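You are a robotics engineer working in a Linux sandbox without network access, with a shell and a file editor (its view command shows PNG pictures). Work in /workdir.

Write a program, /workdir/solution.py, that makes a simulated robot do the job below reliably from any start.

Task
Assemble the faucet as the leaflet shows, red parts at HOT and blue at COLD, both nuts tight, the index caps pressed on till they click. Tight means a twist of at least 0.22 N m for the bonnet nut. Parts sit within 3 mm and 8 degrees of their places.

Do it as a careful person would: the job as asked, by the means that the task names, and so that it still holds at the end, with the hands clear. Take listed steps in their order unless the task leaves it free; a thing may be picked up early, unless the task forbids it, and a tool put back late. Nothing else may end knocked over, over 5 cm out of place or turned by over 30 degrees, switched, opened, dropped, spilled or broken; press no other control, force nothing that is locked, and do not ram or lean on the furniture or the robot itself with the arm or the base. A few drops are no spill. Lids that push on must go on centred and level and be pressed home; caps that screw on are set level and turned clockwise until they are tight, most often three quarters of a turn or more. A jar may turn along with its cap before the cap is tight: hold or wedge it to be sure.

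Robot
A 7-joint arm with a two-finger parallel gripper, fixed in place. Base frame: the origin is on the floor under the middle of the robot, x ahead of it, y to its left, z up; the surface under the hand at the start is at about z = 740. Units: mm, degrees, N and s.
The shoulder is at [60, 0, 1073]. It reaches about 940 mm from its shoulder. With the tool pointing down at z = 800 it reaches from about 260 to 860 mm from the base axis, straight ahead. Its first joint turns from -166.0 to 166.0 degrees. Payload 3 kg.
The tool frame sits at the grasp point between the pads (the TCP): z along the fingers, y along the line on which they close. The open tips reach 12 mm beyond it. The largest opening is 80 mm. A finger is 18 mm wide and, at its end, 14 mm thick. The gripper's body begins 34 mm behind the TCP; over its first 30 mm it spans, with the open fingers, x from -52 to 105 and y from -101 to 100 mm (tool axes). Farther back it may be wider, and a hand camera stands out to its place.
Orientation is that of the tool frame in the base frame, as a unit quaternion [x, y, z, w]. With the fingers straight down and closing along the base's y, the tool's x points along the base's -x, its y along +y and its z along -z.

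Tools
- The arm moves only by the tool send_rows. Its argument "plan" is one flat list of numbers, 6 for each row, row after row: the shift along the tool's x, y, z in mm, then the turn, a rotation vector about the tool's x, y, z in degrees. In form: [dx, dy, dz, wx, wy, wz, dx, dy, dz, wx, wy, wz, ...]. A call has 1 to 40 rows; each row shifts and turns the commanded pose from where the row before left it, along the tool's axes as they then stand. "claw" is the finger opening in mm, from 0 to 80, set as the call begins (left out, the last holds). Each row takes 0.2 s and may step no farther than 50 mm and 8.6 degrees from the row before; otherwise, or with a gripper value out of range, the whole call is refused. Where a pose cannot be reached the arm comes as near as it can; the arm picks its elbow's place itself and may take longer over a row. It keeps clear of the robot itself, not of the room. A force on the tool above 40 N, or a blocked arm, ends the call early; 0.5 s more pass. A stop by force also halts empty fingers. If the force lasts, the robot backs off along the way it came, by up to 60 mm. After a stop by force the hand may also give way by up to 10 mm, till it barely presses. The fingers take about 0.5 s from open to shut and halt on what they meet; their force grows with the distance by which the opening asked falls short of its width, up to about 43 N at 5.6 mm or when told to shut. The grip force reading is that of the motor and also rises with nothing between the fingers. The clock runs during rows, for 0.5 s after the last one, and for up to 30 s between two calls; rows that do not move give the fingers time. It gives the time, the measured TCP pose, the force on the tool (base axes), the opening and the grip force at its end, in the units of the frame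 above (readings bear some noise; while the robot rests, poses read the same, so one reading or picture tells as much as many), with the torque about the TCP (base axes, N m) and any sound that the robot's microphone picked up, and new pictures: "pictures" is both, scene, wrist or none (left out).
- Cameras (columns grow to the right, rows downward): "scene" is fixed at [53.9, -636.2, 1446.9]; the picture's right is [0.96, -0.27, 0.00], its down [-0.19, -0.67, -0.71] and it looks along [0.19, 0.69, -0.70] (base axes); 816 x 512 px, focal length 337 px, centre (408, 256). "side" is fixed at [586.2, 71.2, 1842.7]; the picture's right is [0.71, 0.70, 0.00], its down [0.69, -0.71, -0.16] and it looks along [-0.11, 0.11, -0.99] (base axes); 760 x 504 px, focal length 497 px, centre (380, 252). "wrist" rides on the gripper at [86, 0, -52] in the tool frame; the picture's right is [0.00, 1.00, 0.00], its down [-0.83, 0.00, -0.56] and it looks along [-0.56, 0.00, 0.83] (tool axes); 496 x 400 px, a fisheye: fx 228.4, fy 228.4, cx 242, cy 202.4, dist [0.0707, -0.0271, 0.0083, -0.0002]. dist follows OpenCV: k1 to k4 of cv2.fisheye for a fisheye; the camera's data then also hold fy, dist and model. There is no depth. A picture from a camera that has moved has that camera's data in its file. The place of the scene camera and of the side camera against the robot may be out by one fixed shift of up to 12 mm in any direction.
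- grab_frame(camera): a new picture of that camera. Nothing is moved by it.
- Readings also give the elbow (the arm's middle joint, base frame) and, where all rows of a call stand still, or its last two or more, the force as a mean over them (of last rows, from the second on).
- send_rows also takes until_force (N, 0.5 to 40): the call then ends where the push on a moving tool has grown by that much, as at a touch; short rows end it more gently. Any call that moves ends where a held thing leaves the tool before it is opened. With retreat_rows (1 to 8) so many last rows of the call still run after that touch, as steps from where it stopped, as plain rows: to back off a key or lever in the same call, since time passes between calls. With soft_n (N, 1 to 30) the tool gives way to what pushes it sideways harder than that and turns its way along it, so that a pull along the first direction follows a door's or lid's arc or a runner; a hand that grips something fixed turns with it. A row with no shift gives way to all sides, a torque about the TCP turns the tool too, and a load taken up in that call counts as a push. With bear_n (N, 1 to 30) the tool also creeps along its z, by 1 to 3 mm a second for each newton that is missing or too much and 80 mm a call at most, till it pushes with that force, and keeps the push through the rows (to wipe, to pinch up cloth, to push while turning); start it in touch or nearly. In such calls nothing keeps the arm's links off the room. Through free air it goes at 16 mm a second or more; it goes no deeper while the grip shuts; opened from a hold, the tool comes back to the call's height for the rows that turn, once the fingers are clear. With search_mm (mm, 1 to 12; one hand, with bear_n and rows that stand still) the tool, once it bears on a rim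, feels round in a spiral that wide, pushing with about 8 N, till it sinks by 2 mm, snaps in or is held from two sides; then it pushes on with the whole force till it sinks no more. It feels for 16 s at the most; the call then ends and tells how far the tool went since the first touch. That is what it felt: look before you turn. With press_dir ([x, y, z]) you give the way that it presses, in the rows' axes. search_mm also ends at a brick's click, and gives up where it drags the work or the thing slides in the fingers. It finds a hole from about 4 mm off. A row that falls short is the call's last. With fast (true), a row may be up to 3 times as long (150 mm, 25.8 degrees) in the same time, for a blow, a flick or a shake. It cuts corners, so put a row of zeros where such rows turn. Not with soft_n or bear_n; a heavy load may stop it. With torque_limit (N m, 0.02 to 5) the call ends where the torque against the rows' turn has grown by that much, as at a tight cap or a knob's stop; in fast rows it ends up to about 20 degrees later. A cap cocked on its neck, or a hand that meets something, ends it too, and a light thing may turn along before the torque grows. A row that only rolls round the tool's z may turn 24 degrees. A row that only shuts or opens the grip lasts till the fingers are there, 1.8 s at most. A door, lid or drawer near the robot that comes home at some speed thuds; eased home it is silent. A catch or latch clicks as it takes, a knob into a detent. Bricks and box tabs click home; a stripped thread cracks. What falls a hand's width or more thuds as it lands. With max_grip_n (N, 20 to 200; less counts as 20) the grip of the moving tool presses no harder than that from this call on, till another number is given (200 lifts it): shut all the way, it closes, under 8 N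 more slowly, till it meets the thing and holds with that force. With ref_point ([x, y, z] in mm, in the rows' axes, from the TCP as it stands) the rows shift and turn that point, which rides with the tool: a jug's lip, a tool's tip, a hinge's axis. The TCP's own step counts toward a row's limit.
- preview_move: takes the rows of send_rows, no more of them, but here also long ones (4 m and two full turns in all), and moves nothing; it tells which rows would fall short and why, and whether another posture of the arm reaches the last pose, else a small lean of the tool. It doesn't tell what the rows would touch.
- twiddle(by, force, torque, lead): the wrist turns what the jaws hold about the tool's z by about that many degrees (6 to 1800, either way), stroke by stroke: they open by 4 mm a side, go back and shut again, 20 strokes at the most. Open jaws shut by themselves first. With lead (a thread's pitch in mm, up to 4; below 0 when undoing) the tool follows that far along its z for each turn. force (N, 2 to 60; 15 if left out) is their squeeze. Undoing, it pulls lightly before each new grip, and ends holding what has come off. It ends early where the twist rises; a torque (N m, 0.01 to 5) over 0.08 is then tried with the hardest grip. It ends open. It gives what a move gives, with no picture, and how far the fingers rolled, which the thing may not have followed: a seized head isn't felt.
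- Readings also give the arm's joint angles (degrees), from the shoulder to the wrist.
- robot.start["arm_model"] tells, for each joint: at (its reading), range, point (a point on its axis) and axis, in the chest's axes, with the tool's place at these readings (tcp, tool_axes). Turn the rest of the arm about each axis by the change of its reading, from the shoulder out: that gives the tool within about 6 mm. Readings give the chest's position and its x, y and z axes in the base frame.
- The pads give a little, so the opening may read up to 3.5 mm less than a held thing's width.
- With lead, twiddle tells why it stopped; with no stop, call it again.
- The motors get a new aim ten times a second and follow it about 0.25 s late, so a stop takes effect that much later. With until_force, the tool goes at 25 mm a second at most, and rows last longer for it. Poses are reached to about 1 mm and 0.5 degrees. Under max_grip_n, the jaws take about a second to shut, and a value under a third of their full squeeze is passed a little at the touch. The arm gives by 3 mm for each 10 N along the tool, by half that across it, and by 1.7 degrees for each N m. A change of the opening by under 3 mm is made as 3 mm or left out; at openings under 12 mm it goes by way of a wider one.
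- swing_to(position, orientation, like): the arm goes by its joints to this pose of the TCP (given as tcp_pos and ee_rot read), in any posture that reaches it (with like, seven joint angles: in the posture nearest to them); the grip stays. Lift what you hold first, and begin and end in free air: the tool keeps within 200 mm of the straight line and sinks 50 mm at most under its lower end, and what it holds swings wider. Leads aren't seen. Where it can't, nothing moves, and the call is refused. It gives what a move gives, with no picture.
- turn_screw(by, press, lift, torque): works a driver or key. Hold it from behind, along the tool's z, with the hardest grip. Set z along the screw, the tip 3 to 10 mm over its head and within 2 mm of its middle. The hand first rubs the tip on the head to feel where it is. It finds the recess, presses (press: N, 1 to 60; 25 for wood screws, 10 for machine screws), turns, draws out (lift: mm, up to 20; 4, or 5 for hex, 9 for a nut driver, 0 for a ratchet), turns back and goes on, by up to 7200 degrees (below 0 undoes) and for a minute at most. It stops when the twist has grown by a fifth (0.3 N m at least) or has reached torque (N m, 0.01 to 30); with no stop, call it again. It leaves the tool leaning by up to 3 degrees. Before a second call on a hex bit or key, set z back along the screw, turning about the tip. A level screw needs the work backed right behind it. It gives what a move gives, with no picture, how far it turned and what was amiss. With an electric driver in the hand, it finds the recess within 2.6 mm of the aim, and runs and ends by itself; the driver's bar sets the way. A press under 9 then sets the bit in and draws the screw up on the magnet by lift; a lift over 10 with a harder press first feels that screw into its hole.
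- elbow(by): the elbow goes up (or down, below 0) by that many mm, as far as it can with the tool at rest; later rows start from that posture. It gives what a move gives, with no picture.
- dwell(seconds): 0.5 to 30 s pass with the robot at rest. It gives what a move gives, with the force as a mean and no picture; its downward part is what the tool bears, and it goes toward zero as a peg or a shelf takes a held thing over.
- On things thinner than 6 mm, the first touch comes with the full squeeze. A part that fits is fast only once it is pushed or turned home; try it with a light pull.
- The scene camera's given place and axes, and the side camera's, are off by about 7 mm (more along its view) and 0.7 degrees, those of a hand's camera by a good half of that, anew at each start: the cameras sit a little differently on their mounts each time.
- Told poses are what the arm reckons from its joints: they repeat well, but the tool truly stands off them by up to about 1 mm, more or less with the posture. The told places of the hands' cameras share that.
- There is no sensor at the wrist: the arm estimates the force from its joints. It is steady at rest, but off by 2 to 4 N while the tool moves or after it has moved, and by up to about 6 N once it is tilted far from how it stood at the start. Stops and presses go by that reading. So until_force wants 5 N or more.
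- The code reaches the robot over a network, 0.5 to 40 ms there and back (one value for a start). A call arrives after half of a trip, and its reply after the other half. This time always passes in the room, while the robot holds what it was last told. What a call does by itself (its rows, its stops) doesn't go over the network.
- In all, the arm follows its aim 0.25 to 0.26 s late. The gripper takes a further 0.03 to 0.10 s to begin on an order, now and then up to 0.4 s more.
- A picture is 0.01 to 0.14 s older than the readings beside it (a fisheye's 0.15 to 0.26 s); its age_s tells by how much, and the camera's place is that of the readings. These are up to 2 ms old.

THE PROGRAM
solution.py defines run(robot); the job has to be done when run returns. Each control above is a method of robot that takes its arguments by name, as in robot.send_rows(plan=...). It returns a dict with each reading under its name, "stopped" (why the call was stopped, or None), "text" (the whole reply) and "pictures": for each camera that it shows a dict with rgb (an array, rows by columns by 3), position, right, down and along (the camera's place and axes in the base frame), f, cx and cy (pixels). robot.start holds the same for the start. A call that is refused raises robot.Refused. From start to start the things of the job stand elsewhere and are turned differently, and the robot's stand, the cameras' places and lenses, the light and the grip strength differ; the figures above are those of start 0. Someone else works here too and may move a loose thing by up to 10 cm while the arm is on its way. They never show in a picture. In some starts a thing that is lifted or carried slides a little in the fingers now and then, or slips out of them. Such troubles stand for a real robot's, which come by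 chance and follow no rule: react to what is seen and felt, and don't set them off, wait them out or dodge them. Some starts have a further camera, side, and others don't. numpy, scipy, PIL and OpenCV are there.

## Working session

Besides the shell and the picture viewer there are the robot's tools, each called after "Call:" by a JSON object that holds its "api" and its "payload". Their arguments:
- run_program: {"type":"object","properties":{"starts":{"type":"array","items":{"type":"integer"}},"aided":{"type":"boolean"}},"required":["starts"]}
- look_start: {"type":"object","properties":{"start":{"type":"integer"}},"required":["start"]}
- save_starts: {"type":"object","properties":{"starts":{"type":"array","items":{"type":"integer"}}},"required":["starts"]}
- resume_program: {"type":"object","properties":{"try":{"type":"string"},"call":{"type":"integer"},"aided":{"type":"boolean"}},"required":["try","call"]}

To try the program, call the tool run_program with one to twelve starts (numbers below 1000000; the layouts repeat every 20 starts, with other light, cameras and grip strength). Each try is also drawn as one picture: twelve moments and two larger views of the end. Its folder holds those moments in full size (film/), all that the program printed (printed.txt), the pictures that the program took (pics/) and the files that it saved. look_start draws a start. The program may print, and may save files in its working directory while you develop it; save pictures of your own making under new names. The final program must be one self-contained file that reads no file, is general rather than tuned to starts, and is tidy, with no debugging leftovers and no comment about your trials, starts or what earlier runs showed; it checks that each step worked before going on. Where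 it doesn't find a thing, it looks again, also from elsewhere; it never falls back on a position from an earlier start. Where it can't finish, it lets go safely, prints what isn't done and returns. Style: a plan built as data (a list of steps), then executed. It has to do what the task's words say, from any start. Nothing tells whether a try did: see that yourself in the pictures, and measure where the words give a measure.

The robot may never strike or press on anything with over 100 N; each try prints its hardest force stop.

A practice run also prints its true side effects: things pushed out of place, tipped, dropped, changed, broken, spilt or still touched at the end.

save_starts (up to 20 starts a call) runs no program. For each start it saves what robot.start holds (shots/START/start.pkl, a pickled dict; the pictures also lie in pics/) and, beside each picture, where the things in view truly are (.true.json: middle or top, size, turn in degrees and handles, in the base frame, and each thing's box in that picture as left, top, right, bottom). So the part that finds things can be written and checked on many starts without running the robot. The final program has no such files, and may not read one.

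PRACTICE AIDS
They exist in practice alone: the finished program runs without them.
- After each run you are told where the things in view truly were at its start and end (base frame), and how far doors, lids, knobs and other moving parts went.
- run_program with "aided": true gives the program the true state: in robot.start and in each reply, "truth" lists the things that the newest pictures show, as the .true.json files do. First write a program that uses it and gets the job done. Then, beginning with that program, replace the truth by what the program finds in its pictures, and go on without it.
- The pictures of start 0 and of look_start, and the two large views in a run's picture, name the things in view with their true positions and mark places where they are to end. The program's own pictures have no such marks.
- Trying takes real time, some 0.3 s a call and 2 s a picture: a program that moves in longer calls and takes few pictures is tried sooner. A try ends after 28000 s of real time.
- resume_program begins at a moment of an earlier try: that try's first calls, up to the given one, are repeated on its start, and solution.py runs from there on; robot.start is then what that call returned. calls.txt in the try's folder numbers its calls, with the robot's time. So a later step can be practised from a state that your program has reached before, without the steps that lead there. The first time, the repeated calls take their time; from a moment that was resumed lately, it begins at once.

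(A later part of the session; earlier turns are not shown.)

```bash
cd /workdir; cat dev/src/a_head.py dev/src/b_view.py dev/src/c_shapes.py
```

```text
"""Assemble a two-handle faucet from the loose parts on the table, as its leaflet shows.

The wrist camera finds the faucet, calibrates its own mount on the granite slab and maps
the table. PLAN then lists the parts in the leaflet's order. Each one is measured from
close by, gripped, watched in the hand, fitted by feel and checked in its place.
Units: mm, degrees, N and N m, in the robot's base frame.
"""
from dataclasses import dataclass, field
from itertools import combinations, product

import cv2
import numpy as np
from scipy.optimize import least_squares
from scipy.spatial import cKDTree
from scipy.spatial.transform import Rotation

TABLE = 740.0
SHOULDER = np.array([60.0, 0.0, 1073.0])
UP = np.array([0.0, 0.0, 1.0])

# The faucet's own frame has x towards the leaflet, and y along the two valve necks.
SLAB_TOP, SLAB_HALF = TABLE + 25, (60.0, 120.0)
DECK_TOP, DECK_HALF = TABLE + 47, (28.0, 83.0)
NECK_TOP, NECK_Y = TABLE + 59.5, 51.0
STEM_TOP = DECK_TOP + 64
LABEL_X, LABEL_Y = -46.0, 70.5
ROD_HOLE_X = 19.3


class Failed(Exception):
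    """A step could not be done."""


def turn(axis, degrees):
    return Rotation.from_euler(axis, degrees, degrees=True).as_matrix()


def wrap(degrees):
    return (degrees + 180.0) % 360.0 - 180.0


def bearing(vector):
    return float(np.degrees(np.arctan2(vector[1], vector[0])))


def at_height(point, z):
    return np.array([point[0], point[1], z], float)


def unit(vector):
    return vector / (np.linalg.norm(vector, axis=-1, keepdims=True) + 1e-9)


def ramp(value, low, high):
    """0 at `low`, 1 at `high`, and level beyond them."""
    return np.clip((value - low) / (high - low), 0.0, 1.0)


def circle(radius, z=0.0, count=24):
    angle = (np.arange(count) + 0.5) * 2 * np.pi / count
    return np.stack([radius * np.cos(angle), radius * np.sin(angle), np.full(count, float(z))], 1)


@dataclass
class Pose:
    p: np.ndarray
    R: np.ndarray = field(default_factory=lambda: np.eye(3))

    def __matmul__(self, other):
        return Pose(self.p + self.R @ other.p, self.R @ other.R)

    def inverse(self):
        return Pose(-self.R.T @ self.p, self.R.T)

    def out(self, points):
        """Points of this frame, in the frame around it."""
        return np.asarray(points, float) @ self.R.T + self.p

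    def into(self, points):
        return (np.asarray(points, float) - self.p) @ self.R

    def moved(self, motion):
        """After a shift and a turn (a rotation vector), both in its own axes."""
        return self @ Pose(motion[:3], Rotation.from_rotvec(motion[3:], degrees=True).as_matrix())

    def motion_to(self, other):
        step = self.inverse() @ other
        return np.r_[step.p, Rotation.from_matrix(step.R).as_rotvec(degrees=True)]

    def shifted(self, shift):
        return Pose(self.p + shift, self.R)

    def at_z(self, z):
        return Pose(at_height(self.p, z), self.R)

    @property
    def tilt(self):
        return float(np.degrees(np.arccos(np.clip(self.R[2, 2], -1, 1))))


def hand_axes(yaw, lean=0.0):
    """Fingers down, the camera looking along `yaw`; a lean swings the camera's side up."""
    return turn("z", yaw) @ turn("y", lean) @ np.diag([-1.0, 1.0, -1.0])


def hand_yaw(axes):
    return bearing([axes[1, 1], -axes[0, 1]])


# ---------------------------------------------------------------- pictures

CAMERA_AT = np.array([86.0, 0.0, -52.0])
CAMERA_AXES = Rotation.from_matrix([[0, -0.827, -0.562], [1, 0, 0], [0, -0.562, 0.827]]).as_matrix()


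class View:
    """A wrist picture with the pose from which it was taken."""

    def __init__(self, picture, opening, mount, wood=None):
        self.focal = np.array([picture["f"], picture.get("fy", picture["f"])])
        self.centre = np.array([picture["cx"], picture["cy"]])
        self.dist = np.array(picture["dist"], float)
        axes = np.array([picture["right"], picture["down"], picture["along"]]).T
        self.told = Pose(np.array(picture["position"], float), Rotation.from_matrix(axes).as_matrix())
        self.tool = self.told @ Pose(CAMERA_AT, CAMERA_AXES).inverse()
        self.set_mount(mount)
        self.rgb = np.asarray(picture["rgb"])[..., :3].astype(np.float32)
        log = np.log(cv2.GaussianBlur(self.rgb, (0, 0), 0.9) + 8)
        tint = log[..., [0, 2]] - log[..., [1]]
        self.clear = self.clear_of_hand(opening)
        if wood is None:
            warm = (tint[..., 0] - tint[..., 1] > 0.4) & (self.clear > 0)
            wood = np.median(tint[warm], 0) if warm.sum() > 2000 else np.array([0.3, -0.37])
        self.wood = wood
        self.colour = np.dstack([tint - wood, log.mean(2)]).astype(np.float32)
        self.shades = shades_of(self.colour, self.clear)
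        down, right = np.gradient(self.colour, axis=(0, 1))
        self.edges = np.dstack([(a * b).sum(2) for a, b in ((right, right), (right, down), (down, down))])

    def set_mount(self, mount):
        """Correct the told camera pose by a shift and a turn in the camera's axes."""
        self.camera = self.told.moved(mount)

    def stretch(self, angle):
        return 1 + angle ** 2 * np.polyval(self.dist[::-1], angle ** 2)

    def project(self, points):
        q = self.camera.into(points)
        radius = np.hypot(q[..., 0], q[..., 1]) + 1e-9
        angle = np.minimum(np.arctan2(radius, q[..., 2]), 1.7)
        return self.centre + self.focal * q[..., :2] * (angle * self.stretch(angle) / radius)[..., None]

    def ray(self, pixels):
        d = (np.asarray(pixels, float) - self.centre) / self.focal
        radius = np.hypot(d[..., 0], d[..., 1]) + 1e-9
        angle = radius
        for _ in range(8):
            angle = radius / self.stretch(angle)
        return np.concatenate([d * (np.sin(angle) / radius)[..., None], np.cos(angle)[..., None]], -1) @ self.camera.R.T

    def on_plane(self, pixels, z):
        ray = self.ray(pixels)
        return self.camera.p + ray * ((z - self.camera.p[2]) / np.minimum(ray[..., 2], -1e-3))[..., None]

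    def clear_of_hand(self, opening):
        """1 where the picture shows the room, 0 at the hand and outside the lens's circle."""
        mask = np.zeros(self.rgb.shape[:2], np.uint8)
        cv2.circle(mask, tuple(int(c) for c in self.centre), int(1.13 * self.focal[0]), 1, -1)
        edge = self.project(self.tool.out([[30, y, -32] for y in range(-100, 101, 10)]))
        body = np.vstack([edge, [[2000, edge[-1, 1]], [2000, 2000], [-2000, 2000], [-2000, edge[0, 1]]]])
        cv2.fillPoly(mask, [body.astype(np.int32)], 0)
        for side in (-1, 1):
            corners = [[x, side * (opening / 2 + y), z] for x in (-10, 10) for y, z in
                       ((0, 12), (14, 12), (0, -36), (27, -22), (27, -36))]
            hull = cv2.convexHull(self.project(self.tool.out(corners)).astype(np.int32))
            cv2.fillConvexPoly(mask, hull, 0)
        return mask.astype(np.float32)

    @staticmethod
    def sample(image, pixels):
        """The image at an array of pixels of any shape."""
        flat = np.asarray(pixels, np.float32).reshape(-1, 2)
        grid = np.resize(flat, (len(flat) // 1024 + 1, 1024, 2))
        values = cv2.remap(image, grid, None, cv2.INTER_LINEAR)
        return values.reshape(-1, *image.shape[2:])[:len(flat)].reshape(pixels.shape[:-1] + image.shape[2:])

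    def shows(self, points):
        return self.sample(self.clear, self.project(points)) > 0.5


def shades_of(colour, clear):
    """How much each pixel looks like each material, from 0 to 1."""
    red, blue, light = np.moveaxis(colour, 2, 0)
    wood = ramp(np.hypot(red, blue), 0.28, 0.14)
    weight = wood * clear + 1e-4
    wood_light = cv2.GaussianBlur(light * weight, (0, 0), 25) / cv2.GaussianBlur(weight, (0, 0), 25)
    return {"red": ramp(red, 0.15, 0.4) * ramp(blue, -0.15, 0.05),
            "blue": ramp(blue - red, 0.9, 1.3),
            "brass": ramp(-blue - 0.5 * red, 0.18, 0.4),
            "grey": ramp(blue - red, 0.22, 0.4) * ramp(blue - red, 1.0, 0.8),
            "dark": ramp(wood_light - light, 0.15, 0.45),
            "wood": wood}


def blend(views, points, material):
    """How much each point looks like the material, over the views that show it."""
    total, count = 0.0, 1e-3
    for view in views:
        pixels = view.project(points)
        clear = view.sample(view.clear, pixels)
        total, count = total + clear * view.sample(view.shades[material], pixels), count + clear
    return total / count


def plane_grid(frame, half, step):
    """Points on a frame's xy plane; rows run along its x, columns along its y."""
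    x, y = np.meshgrid(*(np.arange(-h, h + step / 2, step) for h in half), indexing="ij")
    return frame.out(np.stack([x, y, np.zeros_like(x)], -1))


def peaks(score, spacing, least):
    """The local maxima of a score map, best first."""
    score = score.astype(np.float32)
    top = (score >= cv2.dilate(score, np.ones((spacing, spacing), np.uint8))) & (score > least)
    found = []
    for cell in sorted(map(tuple, np.argwhere(top)), key=lambda c: -score[c]):
        if all(max(abs(cell[0] - c[0]), abs(cell[1] - c[1])) > spacing // 2 for c in found):
            found.append(cell)
    return found




def summit(score):
    """Where a score map is highest, to a fraction of a cell; None if that is on its border."""
    i, j = np.unravel_index(np.argmax(score), score.shape)
    if not (0 < i < score.shape[0] - 1 and 0 < j < score.shape[1] - 1):
        return None
    lines = score[i - 1:i + 2, j], score[i, j - 1:j + 2]
    return np.array([i, j]) + [(a - c) / (2 * (a - 2 * b + c) - 1e-9) for a, b, c in lines]
# ---------------------------------------------------------------- round things and their outlines

@dataclass(frozen=True)
class Kind:
    """A round thing, with its origin at the middle of its foot and z along its axis."""
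    name: str
    profile: tuple  # (radius, height), from the foot up
    rims: tuple = ()  # further circles that may show, as (radius, height)
    marks: tuple = ()  # (material, radius, height) of circles that lie in that material
    grip: float = 0.0  # the TCP's height over the foot when it is held upright
    bore: float = 0.0
    rest: float = TABLE  # the height of its foot while it waits on the table

    @property
    def height(self):
        return self.profile[-1][1]

    @property
    def radius(self):
        return max(radius for radius, _ in self.profile)

    @property
    def width(self):
        """Its width between the pads."""
        return 2 * float(self.radius_at(self.grip - np.arange(11)).max())

    def radius_at(self, heights):
        radii, levels = np.transpose(self.profile)
        return np.interp(heights, levels, radii, left=0, right=0)

    def surface(self):
        """Points on its mantle, no more than some 6 mm apart."""
        heights = np.r_[np.arange(0, self.height, 6), [z for _, z in self.profile]]
        return np.vstack([circle(r, z, int(r) + 4) for r, z in zip(self.radius_at(heights), heights)])

    def outline(self, eye):
        """Points on the edges that show from `eye`, and the edges' directions there."""
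        points = [circle(radius, z, int(3 * radius) + 8) for radius, z in self.profile + self.rims]
        directions = [unit(np.cross(UP, ring)) for ring in points]
        away = np.hypot(*eye[:2])
        for (low, high), side in product(zip(self.profile, self.profile[1:]), (-1, 1)):
            count = int((high[1] - low[1]) / 2 * away / np.linalg.norm(eye))
            if away > 2 * low[0] and count > 1:
                limb = turn("z", bearing(eye) + side * np.degrees(np.arccos(low[0] / away)))
                points.append(np.linspace(limb @ [low[0], 0, low[1]], limb @ [high[0], 0, high[1]], count + 2)[1:-1])
                directions.append(np.tile(unit(points[-1][1] - points[-1][0]), (count, 1)))
        points, directions = np.vstack(points), np.vstack(directions)
        sight = points[:, None] + unit(eye - points)[:, None] * np.arange(1, 90, 1.0)[:, None]
        radial = np.hypot(sight[..., 0], sight[..., 1])
        shown = ~((radial < self.radius_at(sight[..., 2]) - 0.2) & (radial > self.bore + 0.2)).any(1)
        return points[shown], directions[shown]


def cartridge(colour):
    return Kind(f"{colour} cartridge", ((9.5, 0), (9.5, 22), (4, 22.1), (4, 64)),
                marks=((colour, 7, 11), ("brass", 1.5, 56)), grip=50)


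def cap(colour):
    return Kind(f"{colour} cap", ((9.4, 0), (9.4, 13), (7.9, 15)), marks=((colour, 5, 9), (colour, 2, 14)), grip=18.5)


RED_CARTRIDGE, BLUE_CARTRIDGE, RED_CAP, BLUE_CAP = cartridge("red"), cartridge("blue"), cap("red"), cap("blue")
NUT = Kind("bonnet nut", ((18.1, 0), (18.1, 20)), ((4.8, 20),), (("brass", 13, 12),), grip=23.5)
COLLAR = Kind("collar", ((22.5, 0), (22.5, 26)), ((20, 26), (20, 0)), (("dark", 10, 22),), grip=30, bore=20)
KNOB = Kind("knob", ((22.5, 0), (25.2, 11), (25.2, 21), (21.3, 31), (17, 34)), ((10.2, 34),), (("grey", 18, 20),), grip=22)
ROD = Kind("lift rod", ((2, 0), (2, 76), (6.9, 76.1), (6.9, 89), (4.9, 91)),
           marks=(("grey", 3, 90), ("wood", 14, 90)), grip=84, rest=TABLE + 5)
ROD_BLOCK = Kind("rod block", ((36, 0), (36, 30), (18, 30.1)))
NECK = Kind("valve neck", ((13.6, 0), (13.6, NECK_TOP - DECK_TOP)), ((10.2, NECK_TOP - DECK_TOP),))
SEARCH_ORDER = (RED_CARTRIDGE, BLUE_CARTRIDGE, NUT, KNOB, RED_CAP, BLUE_CAP, COLLAR, ROD)  # the most distinct first


def outline_match(view, kind, pose, motions):
    """How well the picture's edges follow the outline, for each of these motions of the pose."""
    points, directions = kind.outline(pose.into(view.camera.p))
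    pixels = view.project(pose.out(points))
    shown = view.sample(view.clear, pixels) > 0.99
    if shown.sum() < 10:
        return np.zeros(len(motions))
    a, b = unit(view.project(pose.out(points + 0.1 * directions)) - pixels)[shown].T
    turns = Rotation.from_rotvec(motions[:, 3:], degrees=True).as_matrix()
    moved = points[shown] @ turns.transpose(0, 2, 1) + motions[:, None, :3]
    xx, xy, yy = np.moveaxis(view.sample(view.edges, view.project(pose.out(moved))), -1, 0)
    along = a * a * xx + 2 * a * b * xy + b * b * yy
    return np.mean(np.abs(xx + yy - along) ** 0.25 - np.abs(along) ** 0.25, 1)


def align(views, kind, pose, freedoms):
    """The pose whose outline fits the views best, and that fit's score.

    Each row of `freedoms` is a motion that the pose may make, at most, in either direction.
    """
    for scale, count in ((1.0, 25 if len(freedoms) < 3 else 15), (0.15, 9), (0.04, 7)):
        motions = np.array(list(product(np.linspace(-scale, scale, count), repeat=len(freedoms)))) @ freedoms
        scores = np.mean([outline_match(view, kind, pose, motions) for view in views], 0)
        pose = pose.moved(motions[np.argmax(scores)])
    return pose, scores.max()


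def sideways(reach):
    return np.eye(6)[:2] * reach


def material_match(views, kind, pose):
    """How much the least convincing of the kind's marks shows its material."""
    return min(blend(views, pose.out(circle(radius, z)), material).mean() for material, radius, z in kind.marks)


@dataclass(eq=False)
class Thing:
    kind: Kind
    pose: Pose

    @property
    def middle(self):
        return self.pose.out([0, 0, self.kind.height / 2])

    def points(self):
        return self.pose.out(self.kind.surface())


def recognise(views, kind, pose, freedoms):
    """The thing of this kind near the pose, or None, and how convincing it is."""
    pose, outline = align(views, kind, pose, freedoms)
    material = material_match(views, kind, pose)
    return (Thing(kind, pose) if outline > 0.06 and material > 0.35 else None), outline * material


def find_standing(views, grid, free, wanted, known):
    """The wanted kinds that stand on the `free` cells of a table grid, apart from the known things."""
    step = np.linalg.norm(grid[0, 1] - grid[0, 0])

    def around(material, radius, z):
        size = int(radius / step) + 1
        x, y = np.mgrid[-size:size + 1, -size:size + 1] * step
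        ring = ramp(np.abs(np.hypot(x, y) - radius), step, 0)
        return cv2.filter2D(blend(views, grid + z * UP, material), -1, ring / ring.sum())

    found = []
    for kind in sorted(set(wanted), key=SEARCH_ORDER.index):
        lift = kind.rest - TABLE
        likely = np.min([around(material, radius, lift + z) for material, radius, z in kind.marks], 0)
        likely = cv2.GaussianBlur(likely * ramp(around("wood", kind.radius + 14, 0), 0.15, 0.5), (0, 0), 1) * free
        candidates = []
        for cell in peaks(likely, 9, 0.2)[:12]:
            pose = Pose(grid[cell] + lift * UP)
            near = [view for view in views if view.shows(pose.p + kind.height / 2 * UP)
                    and np.linalg.norm((view.camera.p - pose.p)[:2]) < 430]
            if near:
                candidates.append(recognise(near, kind, pose, sideways(10)))
        for thing, _ in sorted(candidates, key=lambda candidate: -candidate[1]):
            if thing and sum(other.kind is kind for other in found) < wanted.count(kind) and all(
                    np.linalg.norm((thing.middle - other.middle)[:2]) > kind.radius + other.kind.radius - 4
                    for other in found + known):
                found.append(thing)
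    return found
```

```bash
cd /workdir; cat dev/src/d_faucet.py dev/src/e_scene.py dev/src/f_arm.py
```

```text
# ---------------------------------------------------------------- the faucet

def spot_faucet(view):
    """The faucet's frame and its HOT side (+1 or -1 along y) as one picture shows them, or None."""
    grid = plane_grid(Pose(at_height(view.camera.p, NECK_TOP - 6)), (800, 800), 4)
    brass = cv2.GaussianBlur(view.sample(view.shades["brass"] * view.clear, view.project(grid)), (0, 0), 2.0)
    spots = [at_height(grid[cell], SLAB_TOP) for cell in peaks(brass, 9, 0.25)[:16]]
    local = plane_grid(Pose(np.zeros(3)), (84, 150), 6).reshape(-1, 3)
    margin = np.max(np.abs(local[:, :2]) - SLAB_HALF, 1)
    label = plane_grid(Pose(np.array([LABEL_X, LABEL_Y, 0])), (8, 16), 2).reshape(-1, 3)
    zones = ((view.shades["grey"], margin < -4, 0.7), (view.shades["wood"], margin > 14, 0.4))
    warmth = view.colour[..., 0] - view.colour[..., 1]
    best, best_score = None, 1.2
    for left in spots:
        for right in spots:
            if abs(np.linalg.norm(left - right) - 2 * NECK_Y) > 14:
                continue
            frame = Pose((left + right) / 2, turn("z", bearing(left - right) - 90))
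            if frame.R[:, 0] @ (frame.p - SHOULDER) < 0:
                continue
            pixels = view.project(frame.out(local))
            seen = view.sample(view.clear, pixels) > 0.5
            if any(seen[zone].mean() < share for _, zone, share in zones):
                continue
            labels = view.project(frame.out([label, label * [1, -1, 1]]))
            contrast = np.subtract(*view.sample(warmth, labels).mean(1))
            score = abs(contrast) + sum(view.sample(shade, pixels[zone & seen]).mean() for shade, zone, _ in zones)
            if abs(contrast) > 0.25 and view.sample(view.clear, labels).mean() > 0.9 and score > best_score:
                best, best_score = (frame, int(np.sign(contrast))), score
    return best




def calibrate(views, frame):
    """The correction of the camera's mount that makes all views agree on the slab's speckles."""
    spots = [(x, y) for x in (-45, 45) for y in range(-100, 101, 25)] + [(x, y) for x in (-15, 15) for y in (-103, 103)]
    half, mount = 12, np.zeros(6)
    for reach in (22, 4):
        window = plane_grid(Pose(np.zeros(3)), (half + reach,) * 2, 1.0)
        pairs = []
        for spot in spots:
            tiles = {}
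            for view in views:
                pixels = view.project(frame.out(window + [*spot, 0]))
                if view.sample(view.clear, pixels[reach:-reach, reach:-reach]).min() > 0.5:
                    tile = view.sample(view.rgb[..., 1].copy(), pixels)
                    tiles[view] = cv2.GaussianBlur(tile, (0, 0), 0.9) - cv2.GaussianBlur(tile, (0, 0), 4)
            for one, other in combinations(tiles, 2):
                match = cv2.matchTemplate(tiles[other], tiles[one][reach:-reach, reach:-reach], cv2.TM_CCOEFF_NORMED)
                shift = summit(match) if match.max() > 0.6 else None
                if shift is not None:
                    ends = frame.out([[*spot, 0], [*(spot + shift - reach), 0]])
                    pairs.append([views.index(one), *one.project(ends[0]), views.index(other), *other.project(ends[1])])
        if len(pairs) < 20:
            raise Failed("the slab shows too little to calibrate the camera on")
        sightings = np.reshape(pairs, (-1, 3))

        def mismatch(guess):
            points = np.zeros((len(sightings), 3))
            for index, view in enumerate(views):
                view.set_mount(guess)
                own = sightings[:, 0] == index
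                points[own] = view.on_plane(sightings[own, 1:], SLAB_TOP)
            return np.r_[(points[::2] - points[1::2])[:, :2].ravel(), guess[:3] * 0.02, guess[3:] * 0.2]

        for scale in (3.0, 0.3):
            mount = least_squares(mismatch, mount, loss="cauchy", f_scale=scale).x
        mismatch(mount)
    return mount


def measure_necks(frame, views):
    """The faucet's frame from its two necks; `views` holds, for each side, views from above that neck."""
    necks = {}
    for side in (1, -1):
        guess = Pose(at_height(frame.out([0, side * NECK_Y, 0]), DECK_TOP))
        pose, score = align(views[side], NECK, guess, sideways(18))
        if score < 0.12:
            raise Failed("a valve neck does not show")
        necks[side] = pose.p
    if abs(np.linalg.norm(necks[1] - necks[-1]) - 2 * NECK_Y) > 3:
        raise Failed("the valve necks are not as far apart as they should be")
    return Pose(at_height((necks[1] + necks[-1]) / 2, SLAB_TOP), turn("z", bearing(necks[1] - necks[-1]) - 90))


def spot_leaflet(views, frame):
    """The middle of the leaflet's front edge, with x towards its back, or None."""
    paper = np.zeros((13, 93), bool)
    paper[6:, 4:-4] = True
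    kernel = np.where(paper, 1 / paper.sum(), -1 / (~paper).sum())
    best, best_score = None, 0.3
    for yaw in range(-30, 31, 2):
        axes = frame.R @ turn("z", yaw)
        grid = plane_grid(Pose(at_height(frame.out([200, 0, 0]), TABLE), axes), (160, 450), 5)
        score = cv2.filter2D(blend(views, grid, "grey"), -1, kernel, borderType=cv2.BORDER_REPLICATE)
        if score.max() > best_score:
            best, best_score = Pose(grid[np.unravel_index(np.argmax(score), score.shape)], axes), score.max()
    return best
# ---------------------------------------------------------------- room for the hand

def sheet(corner, along, across, spacing):
    """Points that cover a parallelogram."""
    a, b = (np.linspace(0, 1, int(np.linalg.norm(side) / spacing) + 2) for side in (along, across))
    return (np.array(corner) + a[:, None, None] * along + b[:, None] * across).reshape(-1, 3)


def faucet_points(frame):
    """Points on the upper faces of the slab, the deck, the spout and the necks."""
    faces = [sheet([-x, -y, z], [2 * x, 0, 0], [0, 2 * y, 0], 8)
             for (x, y), z in ((SLAB_HALF, SLAB_TOP), (DECK_HALF, DECK_TOP), ((12, 140), TABLE + 8))]
    faces.append(sheet([9, -15, NECK_TOP - 4], [-122, 0, 19.5], [0, 30, 0], 6))
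    faces += [circle(14, NECK_TOP) + [0, y, 0] for y in (-NECK_Y, NECK_Y)]
    return frame.at_z(0).out(np.vstack(faces))


def leaflet_points(edge):
    """Points on the leaflet's sloping face and the sides of its stand, with a margin."""
    faces = [sheet([-10, -218, 0], [193, 0, 265], [0, 436, 0], 14)]
    faces += [sheet([-10 + run, y, 0], [0, 0, run * 265 / 193], [14, 0, 0], 14) for run in range(20, 200, 28) for y in (-218, 218)]
    return edge.out(np.vstack(faces))


def hand_boxes(opening):
    """Boxes, as two corners in the tool frame, that hold the fingers, the gripper, the camera and the flange."""
    fingers = [[[-9, side * opening / 2, z], [9, side * (opening / 2 + thickness), z + 23]]
               for side in (-1, 1) for z, thickness in ((-11, 14), (-34, 27))]
    return np.array(fingers + [[[-32, -101, -100], [32, 101, -34]], [[-52, -22, -100], [0, 22, -34]],
                               [[0, -20, -100], [105, 20, -38]], [[-55, -90, -260], [55, 90, -100]]], float)


def wrist_centre(pose):
    """The wrist lies 207 mm behind the TCP and 88 mm aside, towards the shoulder."""
    flange = pose.out([0, 0, -207])
    inward = SHOULDER - flange
    return flange + 88 * unit(inward - (inward @ pose.R[:, 2]) * pose.R[:, 2])


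def clearance(points, pose, opening, load=None):
    """The least gap between the hand at this pose and the table or the points.

    `load` is the held thing, with its pose in the tool frame.
    """
    boxes = hand_boxes(opening)
    centres, halves = boxes.mean(1), np.abs(boxes[:, 1] - boxes[:, 0]) / 2
    gaps = [np.min(pose.out(centres)[:, 2] - halves @ np.abs(pose.R[2])) - TABLE]
    local = pose.into(points)
    local = local[np.abs(local[:, :2]).max(1) < 140]
    if len(local):
        gaps.append(np.linalg.norm(np.maximum(np.abs(local[:, None] - centres) - halves, 0), axis=2).min())
    wrist = wrist_centre(pose)
    across = unit(np.cross(pose.R[:, 2], SHOULDER - wrist))
    for ball in (wrist - 65 * across, wrist + 65 * across, wrist + 110 * unit(SHOULDER + 80 * UP - wrist)):
        gaps.append(np.linalg.norm(points - ball, axis=1).min() - 65)
    if load and len(local):
        x, y, z = load.pose.into(local).T
        beyond = np.maximum([np.hypot(x, y) - load.kind.radius, np.abs(z - load.kind.height / 2) - load.kind.height / 2], 0)
        gaps.append(np.linalg.norm(beyond, axis=0).min())
    return min(gaps)
# ---------------------------------------------------------------- the arm

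TWISTS = (-60.0, 190.0)  # the hand's yaw against the arm's bearing, as far as the wrist turns freely
REST = [0.0] * 6


def azimuth(point):
    return bearing(point - SHOULDER)


def twist(pose):
    middle = np.mean(TWISTS)
    return wrap(hand_yaw(pose.R) - azimuth(pose.p) - middle) + middle


def within_reach(pose):
    return np.linalg.norm(wrist_centre(pose) - SHOULDER) < 712


def drawn_in(pose, radius):
    """The pose, brought no farther than `radius` from the arm's first axis."""
    outward = at_height(pose.p - SHOULDER, 0)
    return pose.shifted(-unit(outward) * max(np.linalg.norm(outward) - radius, 0))


def between(start, goal, step, swing):
    """Poses along the straight way to `goal`, turning the way round that the wrist allows."""
    roll = twist(goal) - twist(start) + wrap(azimuth(goal.p) - azimuth(start.p))
    rest = Rotation.from_matrix((turn("z", roll) @ start.R).T @ goal.R).as_rotvec()
    angle = np.hypot(roll, np.degrees(np.linalg.norm(rest)))
    count = int(np.ceil(max(np.linalg.norm(goal.p - start.p) / step, angle / swing, 1)))
    return [Pose(start.p + t * (goal.p - start.p), turn("z", t * roll) @ start.R @ Rotation.from_rotvec(t * rest).as_matrix())
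            for t in np.arange(1, count + 1) / count]


class Arm:
    """Moves to poses in the base frame, and keeps the newest readings."""

    def __init__(self, robot):
        self.robot, self.clicks = robot, 0
        self.read(robot.start)
        self.aim = self.pose

    def read(self, reply):
        self.pose = Pose(np.array(reply["tcp_pos"], float), Rotation.from_quat(reply["ee_rot"]).as_matrix())
        self.opening = reply["opening"]
        self.force = np.array(reply["ft_force"], float)
        self.torque = np.array(reply["wrist_torque"], float)
        self.elbow = np.array(reply["elbow"], float)
        self.text = reply["text"]
        self.clicks += "snap" in self.text
        self.stopped = bool(reply["stopped"]) or "out of reach" in self.text
        return reply

    def send(self, rows, **options):
        return self.read(self.robot.send_rows(plan=[float(value) for row in rows for value in row], **options))

    def move(self, *goals, step=45.0, swing=8.0, **options):
        """Go to the goals in turn. False where the arm was stopped on the way."""
        poses = [self.aim]
        for goal in goals:
            if np.abs(poses[-1].motion_to(goal)).max() > 0.01:
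                poses += poses[1:][-1:] + between(poses[-1], goal, step, swing)
        rows = [a.motion_to(b) for a, b in zip(poses, poses[1:])] or [REST]
        for first in range(0, len(rows), 40):
            self.send(rows[first:first + 40], **options)
            if self.stopped:
                self.aim = self.pose
                return False
        self.aim = poses[-1]
        return True

    def lower(self, z, step=2.0, force=6.0):
        """Go straight down to z, or till something is touched. True at a touch."""
        above = self.aim
        if self.move(above.at_z(z), step=step, until_force=force):
            return False
        if "row's line" in self.text:
            self.aim = above.at_z(self.pose.p[2])
        return True

    def grip(self, opening, **options):
        self.send([REST] * 3, claw=float(opening), **options)

    def picture(self):
        """A wrist picture, taken once the hand has come to rest."""
        return self.send([REST], pictures="wrist")["pictures"]["wrist"]

    def settle(self):
        """In free air, bring the reckoned aim halfway to the measured pose."""
        self.aim = self.aim.moved(self.aim.motion_to(self.pose) / 2)

    def raise_elbow(self):
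        """Bring the elbow back over the line from shoulder to wrist, if it has swung aside."""
        aside = unit(np.cross(UP, wrist_centre(self.pose) - SHOULDER))
        if abs((self.elbow - SHOULDER) @ aside) > 90:
            self.read(self.robot.elbow(by=200))
```

```bash
cd /workdir; cat dev/src/g_bench.py dev/src/h_work.py
```

```text
# ---------------------------------------------------------------- looking and moving at the bench

LOOK_HEIGHT = TABLE + 192  # of the camera, for a close look; the fingertips then clear the finished faucet
SURVEY_HEIGHT = TABLE + 340


class Bench:
    """What is known of the table, and the arm's safe ways over it."""

    def __init__(self, robot, parts):
        self.arm = Arm(robot)
        self.mount, self.wood = np.zeros(6), None
        self.faucet = self.leaflet = self.hot_side = self.block = None
        self.fixtures = np.zeros((0, 3))
        self.wanted = list(parts)  # the kinds that are not fitted yet
        self.loose, self.fitted = [], []
        self.held = None  # the thing in the hand, with its pose in the tool frame

    def look(self):
        view = View(self.arm.picture(), self.arm.opening, self.mount, self.wood)
        self.arm.settle()
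        return view

    def look_from(self, pose, **options):
        self.travel(pose, **options)
        return self.look()

    def camera_at(self, point, yaw):
        axes = hand_axes(yaw)
        return Pose(point - axes @ (CAMERA_AT + CAMERA_AXES @ self.mount[:3]), axes)

    def over_table(self, x, y, z, yaw=0.0):
        """The pose that puts the camera over a place given in the faucet's frame."""
        return drawn_in(self.camera_at(at_height(self.faucet.out([x, y, 0]), z), bearing(self.faucet.R[:, 0]) + yaw), 770)

    def obstacles(self, without=None):
        things = self.loose + self.fitted + [self.block]
        return np.vstack([self.fixtures] + [thing.points() for thing in things if thing and thing is not without])

    def in_sight(self, view, thing):
        """Whether nothing else stands between the camera and the thing."""
        line = np.linspace(thing.middle, view.camera.p, 40)[4:]
        return cKDTree(self.obstacles(thing)).query(line)[0].min() > thing.kind.radius / 2 + 4

    def roomiest(self, poses, opening, without=None, load=None, least=4.0):
        """Of the reachable poses, the one with ample room that needs the least turning; or None."""
        points, now = self.obstacles(without), twist(self.arm.aim)
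        rated = [(clearance(points, pose, opening, load), pose) for pose in poses
                 if within_reach(pose) and TWISTS[0] <= twist(pose) <= TWISTS[1]]
        rated = [(min(gap, 16) - 0.005 * abs(twist(pose) - now) - (twist(pose) / 70 - 1) ** 2, pose) for gap, pose in rated if gap >= least]
        return max(rated, key=lambda pair: pair[0])[1] if rated else None

    def way_to(self, goal):
        """Poses to pass on the way: up, across by the lowest and shortest clear route, and down."""
        start, points = self.arm.aim, self.obstacles()
        if not len(points):
            return [goal]
        for rise, radius in sorted(product(range(0, 270, 30), (900, 740, 640, 540)), key=lambda way: way[0] - way[1] / 4):
            up, over = (pose.at_z(max(start.p[2], goal.p[2]) + rise) for pose in (start, goal))
            way = [up, drawn_in(up, radius), drawn_in(over, radius), over]
            poses = (pose for a, b in zip(way, way[1:]) for pose in between(a, b, 20, 10))
            if all(within_reach(pose) and clearance(points, pose, self.arm.opening, self.held) > 10 for pose in poses):
                return way + [goal]
        raise Failed("there is no clear way for the hand")

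    def travel(self, goal, **options):
        arrived = self.arm.move(*self.way_to(goal), **options)
        self.check_hold()
        if not arrived:
            raise Failed("the arm was stopped on its way")

    def check_hold(self):
        if self.held and self.arm.opening < self.held.kind.width / 2:
            name, self.held = self.held.kind.name, None
            raise Failed(f"the {name} slipped out of the fingers")

    def find_faucet(self):
        """Spot the faucet, from the start pose or on a sweep round the robot, and confirm it from above."""
        arm = self.arm
        found = spot_faucet(View(arm.robot.start["pictures"]["wrist"], arm.opening, self.mount))
        arm.move(arm.aim.at_z(max(arm.aim.p[2], SURVEY_HEIGHT - 20)), claw=80)
        for sweep in (None, 20, 60, -25, 100, -65, 0, 40, 80):
            if sweep is not None:
                place = at_height(SHOULDER + turn("z", sweep) @ [450, 0, 0], SURVEY_HEIGHT + 20)
                found = spot_faucet(self.look_from(Pose(place, hand_axes(sweep))))
            if found:
                self.faucet = found[0]
                view = self.look_from(self.over_table(-110, 0, SURVEY_HEIGHT))
                found = spot_faucet(view)
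            if found:
                (self.faucet, self.hot_side), self.wood = found, view.wood
                return view
        raise Failed("the faucet is nowhere to be seen")

    def map_table(self):
        """Find the faucet, calibrate the camera on it, and find the leaflet and the loose parts."""
        wide = [self.find_faucet()]
        wide += [self.look_from(self.over_table(-170, y, z)) for y, z in
                 ((300, SURVEY_HEIGHT), (-300, SURVEY_HEIGHT), (0, SURVEY_HEIGHT - 80))]
        self.leaflet = spot_leaflet(wide, self.faucet)
        self.note_fixtures()
        close = {1: [], -1: []}
        for side, yaw in ((1, -45), (-1, 5), (1, 135), (-1, 185)):
            neck = at_height(self.faucet.out([0, side * NECK_Y, 0]), LOOK_HEIGHT)
            close[side].append(self.look_from(self.camera_at(neck, azimuth(neck) + yaw)))
        for _ in range(2):
            self.mount = calibrate(wide + close[1] + close[-1], self.faucet)
            self.faucet = measure_necks(self.faucet, close)
        self.leaflet = spot_leaflet(wide, self.faucet)
        self.note_fixtures()
        self.note_parts(wide)

    def note_fixtures(self):
        self.fixtures = np.vstack([faucet_points(self.faucet)] + ([leaflet_points(self.leaflet)] if self.leaflet else []))

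    def on_bare_table(self, points, margin=0.0):
        bare = (np.abs(self.faucet.into(points)[..., :2]) > np.add(SLAB_HALF, margin)).any(-1)
        if self.leaflet:
            bare &= (np.abs(self.leaflet.into(points)[..., :2] - [96, 0]) > np.add((96, 210), margin)).any(-1)
        return bare

    def note_parts(self, views):
        grid = plane_grid(Pose(at_height(self.faucet.out([30, 0, 0]), TABLE), self.faucet.R), (300, 570), 3)
        self.loose = find_standing(views, grid, self.on_bare_table(grid), self.wanted, [])
        for thing in self.loose:
            if thing.kind is ROD:
                self.block = Thing(ROD_BLOCK, thing.pose.at_z(TABLE))

    def survey(self, round_=0):
        """Look the table over again, from other places in each round."""
        x, shift, yaw = ((-170, 0, 0), (-40, 60, 60), (-200, -60, 0))[round_ % 3]
        self.note_parts([self.look_from(self.over_table(x, y + shift, SURVEY_HEIGHT, yaw)) for y in (300, 0, -300)])
# ---------------------------------------------------------------- the work

YAWS = range(0, 360, 10)
NUT_TWIST = 0.38  # the 0.22 N m asked, and a margin for the noise in the reading
PALM_LIMIT = TABLE + 79.5  # the lowest TCP height at which the palm clears a seated cartridge's stem


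def holding(thing, yaw, lean):
    """The hand's pose for gripping a standing thing."""
    axes = hand_axes(yaw, lean)
    pose = Pose(thing.pose.out([0, 0, thing.kind.grip - 6]) - 6 * axes[:, 2], axes)
    lowest = pose.out([[-9, 0, 12], [9, 0, 12]])[:, 2].min()
    return pose.shifted(max(thing.pose.p[2] + 5 - lowest, 0) * UP)


class Worker(Bench):
    """Fetches the parts and fits them."""

    def find(self, kind):
        """A loose thing of this kind, measured from straight above."""
        for round_ in range(4):
            for thing in sorted((t for t in self.loose if t.kind is kind), key=lambda t: np.linalg.norm(t.pose.p - self.faucet.p)):
                if self.measure(thing):
                    return thing
            self.survey(round_)
        raise Failed(f"no {kind.name} is to be seen")

    def measure(self, thing):
        for _ in range(3):
            above = at_height(thing.pose.p, LOOK_HEIGHT)
            poses = ([drawn_in(self.camera_at(above + rise * UP, yaw), radius) for yaw in YAWS]
                     for radius in (900, 780) for rise in (0, 60))
            pose = next(filter(None, (self.roomiest(choice, 80, least=12) for choice in poses)), None)
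            if pose is None:
                return False
            seen, _ = recognise([self.look_from(pose)], thing.kind, thing.pose, sideways(12))
            if seen is None:
                return False
            moved, thing.pose = np.linalg.norm(seen.pose.p - thing.pose.p), seen.pose
            if moved < 7:
                return True
        return False

    def pick(self, thing):
        """Grip the thing, with the hand as upright as reach and room allow, and lift it clear."""
        arm, kind = self.arm, thing.kind
        opening = kind.width + 14
        grasps = (self.roomiest([holding(thing, yaw, lean * way) for yaw in YAWS for way in {1, -1 if lean else 1}], opening, thing)
                  for lean in (0, 15, 25, 35, 45))
        grasp = next(filter(None, grasps), None)
        if grasp is None:
            raise Failed(f"there is no room to grip the {kind.name}")
        top = thing.points()[:, 2].max()
        view = self.look_from(grasp.at_z(top + 32), claw=opening)
        if self.in_sight(view, thing) and align([view], kind, thing.pose, sideways(3))[1] < 0.05:
            raise Failed(f"the {kind.name} is no longer where it was")
        if arm.lower(grasp.p[2], step=4):
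            arm.move(arm.aim.at_z(top + 32))
            raise Failed(f"the hand met something on its way down to the {kind.name}")
        arm.grip(0)
        if abs(arm.opening - kind.width + 1) > 4:
            arm.grip(opening)
            arm.move(arm.aim.at_z(top + 32))
            raise Failed(f"the fingers did not close on the {kind.name}")
        self.loose.remove(thing)
        in_hand = arm.pose.inverse() @ thing.pose
        self.held = Thing(kind, in_hand.shifted([0, -in_hand.p[1], 0]))
        self.gripped_view = self.look()
        arm.move(arm.aim.shifted(45 * UP), step=15)
        self.check_hold()

    def placing(self, foot):
        """The hand's poses that stand the held thing upright on `foot`."""
        return [Pose(foot, turn("z", yaw)) @ self.held.pose.inverse() for yaw in YAWS]

    def let_go(self, rise):
        kind = self.held.kind
        thing = Thing(kind, self.arm.pose @ self.held.pose)
        self.arm.grip(kind.width + 12)
        self.held = None
        self.arm.move(self.arm.aim.shifted(rise * UP), step=20)
        return thing

    def set_down(self):
        """Stand the held thing on the nearest free spot that the upright hand reaches well."""
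        kind, here = self.held.kind, self.arm.pose.p
        spots = plane_grid(Pose(at_height(self.faucet.out([-70, 0, 0]), TABLE), self.faucet.R), (120, 380), 20).reshape(-1, 3)
        spots = spots[np.abs(np.linalg.norm((spots - SHOULDER)[:, :2], axis=1) - 560) < 150]
        gaps = cKDTree(self.obstacles()[:, :2]).query(spots[:, :2])[0] - kind.radius
        for index in np.argsort(np.linalg.norm(spots - here, axis=1) - 8 * np.minimum(gaps, 60))[:20]:
            pose = self.roomiest(self.placing(spots[index]), kind.width + 12, load=self.held)
            if pose:
                self.travel(pose.shifted(20 * UP))
                self.arm.lower(pose.p[2] - 8)
                self.check_hold()
                thing = self.let_go(kind.height + 25)
                self.loose.append(Thing(kind, Pose(at_height(thing.pose.p, TABLE))))
                return
        raise Failed(f"there is no free spot for the {kind.name}")

    def fetch(self, kind):
        """Have a part of this kind upright in the upright hand."""
        for _ in range(4):
            self.arm.raise_elbow()
            self.pick(self.find(kind))
            if self.held.pose.tilt > 176:
                return
            self.set_down()
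        raise Failed(f"the {kind.name} cannot be gripped straight")

    def place_of(self, step):
        x, y = {"HOT": (0, self.hot_side * NECK_Y), "COLD": (0, -self.hot_side * NECK_Y), "middle": (ROD_HOLE_X, 0)}[step.place]
        return at_height(self.faucet.out([x, y, 0]), step.foot)

    def fit(self, step):
        """Fetch the part and lower it into its place."""
        arm, kind, place = self.arm, step.kind, self.place_of(step)
        self.fetch(kind)
        seat = self.roomiest([pose.at_z(max(pose.p[2], PALM_LIMIT)) for pose in self.placing(place)], kind.width + 12, least=1)
        if seat is None:
            raise Failed(f"there is no room for the hand at {step.place}")
        to_tcp = self.placing(place)[0].p[2] - place[2]
        self.travel(seat.at_z(step.mouth + to_tcp + 14))
        self.carried_view = self.look()
        arm.clicks = 0
        bottom = max(step.foot + to_tcp - 2, PALM_LIMIT)
        arm.move(seat.at_z(arm.aim.p[2] - 8))
        arm.lower(bottom)
        if arm.pose.p[2] > seat.p[2] + 2:
            arm.send([REST] * 2, bear_n=8, search_mm=4)
            arm.aim = arm.pose
            if arm.pose.p[2] > seat.p[2] + 2:
                arm.lower(bottom)
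        self.check_hold()
        if arm.pose.p[2] > seat.p[2] + 2:
            raise Failed(f"the {kind.name} does not go into its place")
        self.let_go(TABLE + 145 - arm.aim.p[2])
        self.fitted.append(Thing(kind, Pose(place)))
        self.wanted.remove(kind)

    def tighten(self, step):
        """Screw the nut down in strokes, till it twice stands a twist well over the one asked."""
        arm, place = self.arm, at_height(self.place_of(step), PALM_LIMIT)
        start, end = (Pose(place, hand_axes(azimuth(place) + yaw)) for yaw in (TWISTS[1] - 20, TWISTS[0] + 20))
        self.travel(start.shifted(40 * UP), claw=NUT.width + 10)
        arm.lower(place[2], step=4)
        turned = proofs = 0
        while proofs < 2 and turned < 2000:
            arm.move(start, swing=20)
            arm.grip(0, max_grip_n=35)
            arm.move(end, swing=10, torque_limit=NUT_TWIST)
            stroke = twist(start) - twist(arm.pose)
            proofs = proofs + 1 if "torque grew" in arm.text and stroke < 70 else 0
            turned += max(stroke, 20)
            arm.grip(NUT.width + 10)
        print('nut', round(turned), proofs)
        arm.move(arm.aim.shifted(65 * UP), max_grip_n=200)

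    def press(self, step):
        """Press the cap with the closed fingertips till it has clicked."""
        arm, top = self.arm, self.place_of(step) + (step.kind.height + 12) * UP
        if arm.clicks:
            return
        self.travel(self.roomiest([Pose(top + 14 * UP, hand_axes(yaw)) for yaw in YAWS], 0), claw=0)
        arm.lower(top[2] - 4, force=5)
        for _ in range(7):
            if not arm.clicks:
                arm.move(arm.aim.shifted(-2 * UP), step=1)
        arm.move(arm.aim.at_z(top[2] + 16))
        if not arm.clicks:
            raise Failed(f"the {step.kind.name} did not click")


@dataclass(frozen=True)
class Step:
    action: str
    kind: Kind
    place: str
    foot: float  # the height of the part's foot once the step is done
    mouth: float = 0.0  # the height at which its foot first meets what takes it


PLAN = [
    Step("fit", RED_CARTRIDGE, "HOT", DECK_TOP, NECK_TOP),
    Step("fit", BLUE_CARTRIDGE, "COLD", DECK_TOP, NECK_TOP),
    Step("fit", NUT, "HOT", DECK_TOP + 12, STEM_TOP),
    Step("tighten", NUT, "HOT", DECK_TOP + 8),
    Step("fit", NUT, "COLD", DECK_TOP + 12, STEM_TOP),
    Step("tighten", NUT, "COLD", DECK_TOP + 8),
    Step("fit", COLLAR, "HOT", DECK_TOP, STEM_TOP),
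    Step("fit", COLLAR, "COLD", DECK_TOP, STEM_TOP),
    Step("fit", KNOB, "HOT", DECK_TOP + 28, STEM_TOP),
    Step("fit", KNOB, "COLD", DECK_TOP + 28, STEM_TOP),
    Step("fit", RED_CAP, "HOT", DECK_TOP + 59, STEM_TOP),
    Step("press", RED_CAP, "HOT", DECK_TOP + 57),
    Step("fit", BLUE_CAP, "COLD", DECK_TOP + 59, STEM_TOP),
    Step("press", BLUE_CAP, "COLD", DECK_TOP + 57),
    Step("fit", ROD, "middle", SLAB_TOP, DECK_TOP + 3),
]


def run(robot):
    worker = Worker(robot, [step.kind for step in PLAN if step.action == "fit"])
    worker.map_table()
    for step in PLAN:
        for attempt in range(3):
            try:
                getattr(worker, step.action)(step)
                break
            except Failed as trouble:
                print(f"{step.action} {step.kind.name} at {step.place}: {trouble}")
                if worker.held:
                    worker.arm.move(worker.arm.aim.shifted(80 * UP))
                    worker.set_down()
        else:
            return
```

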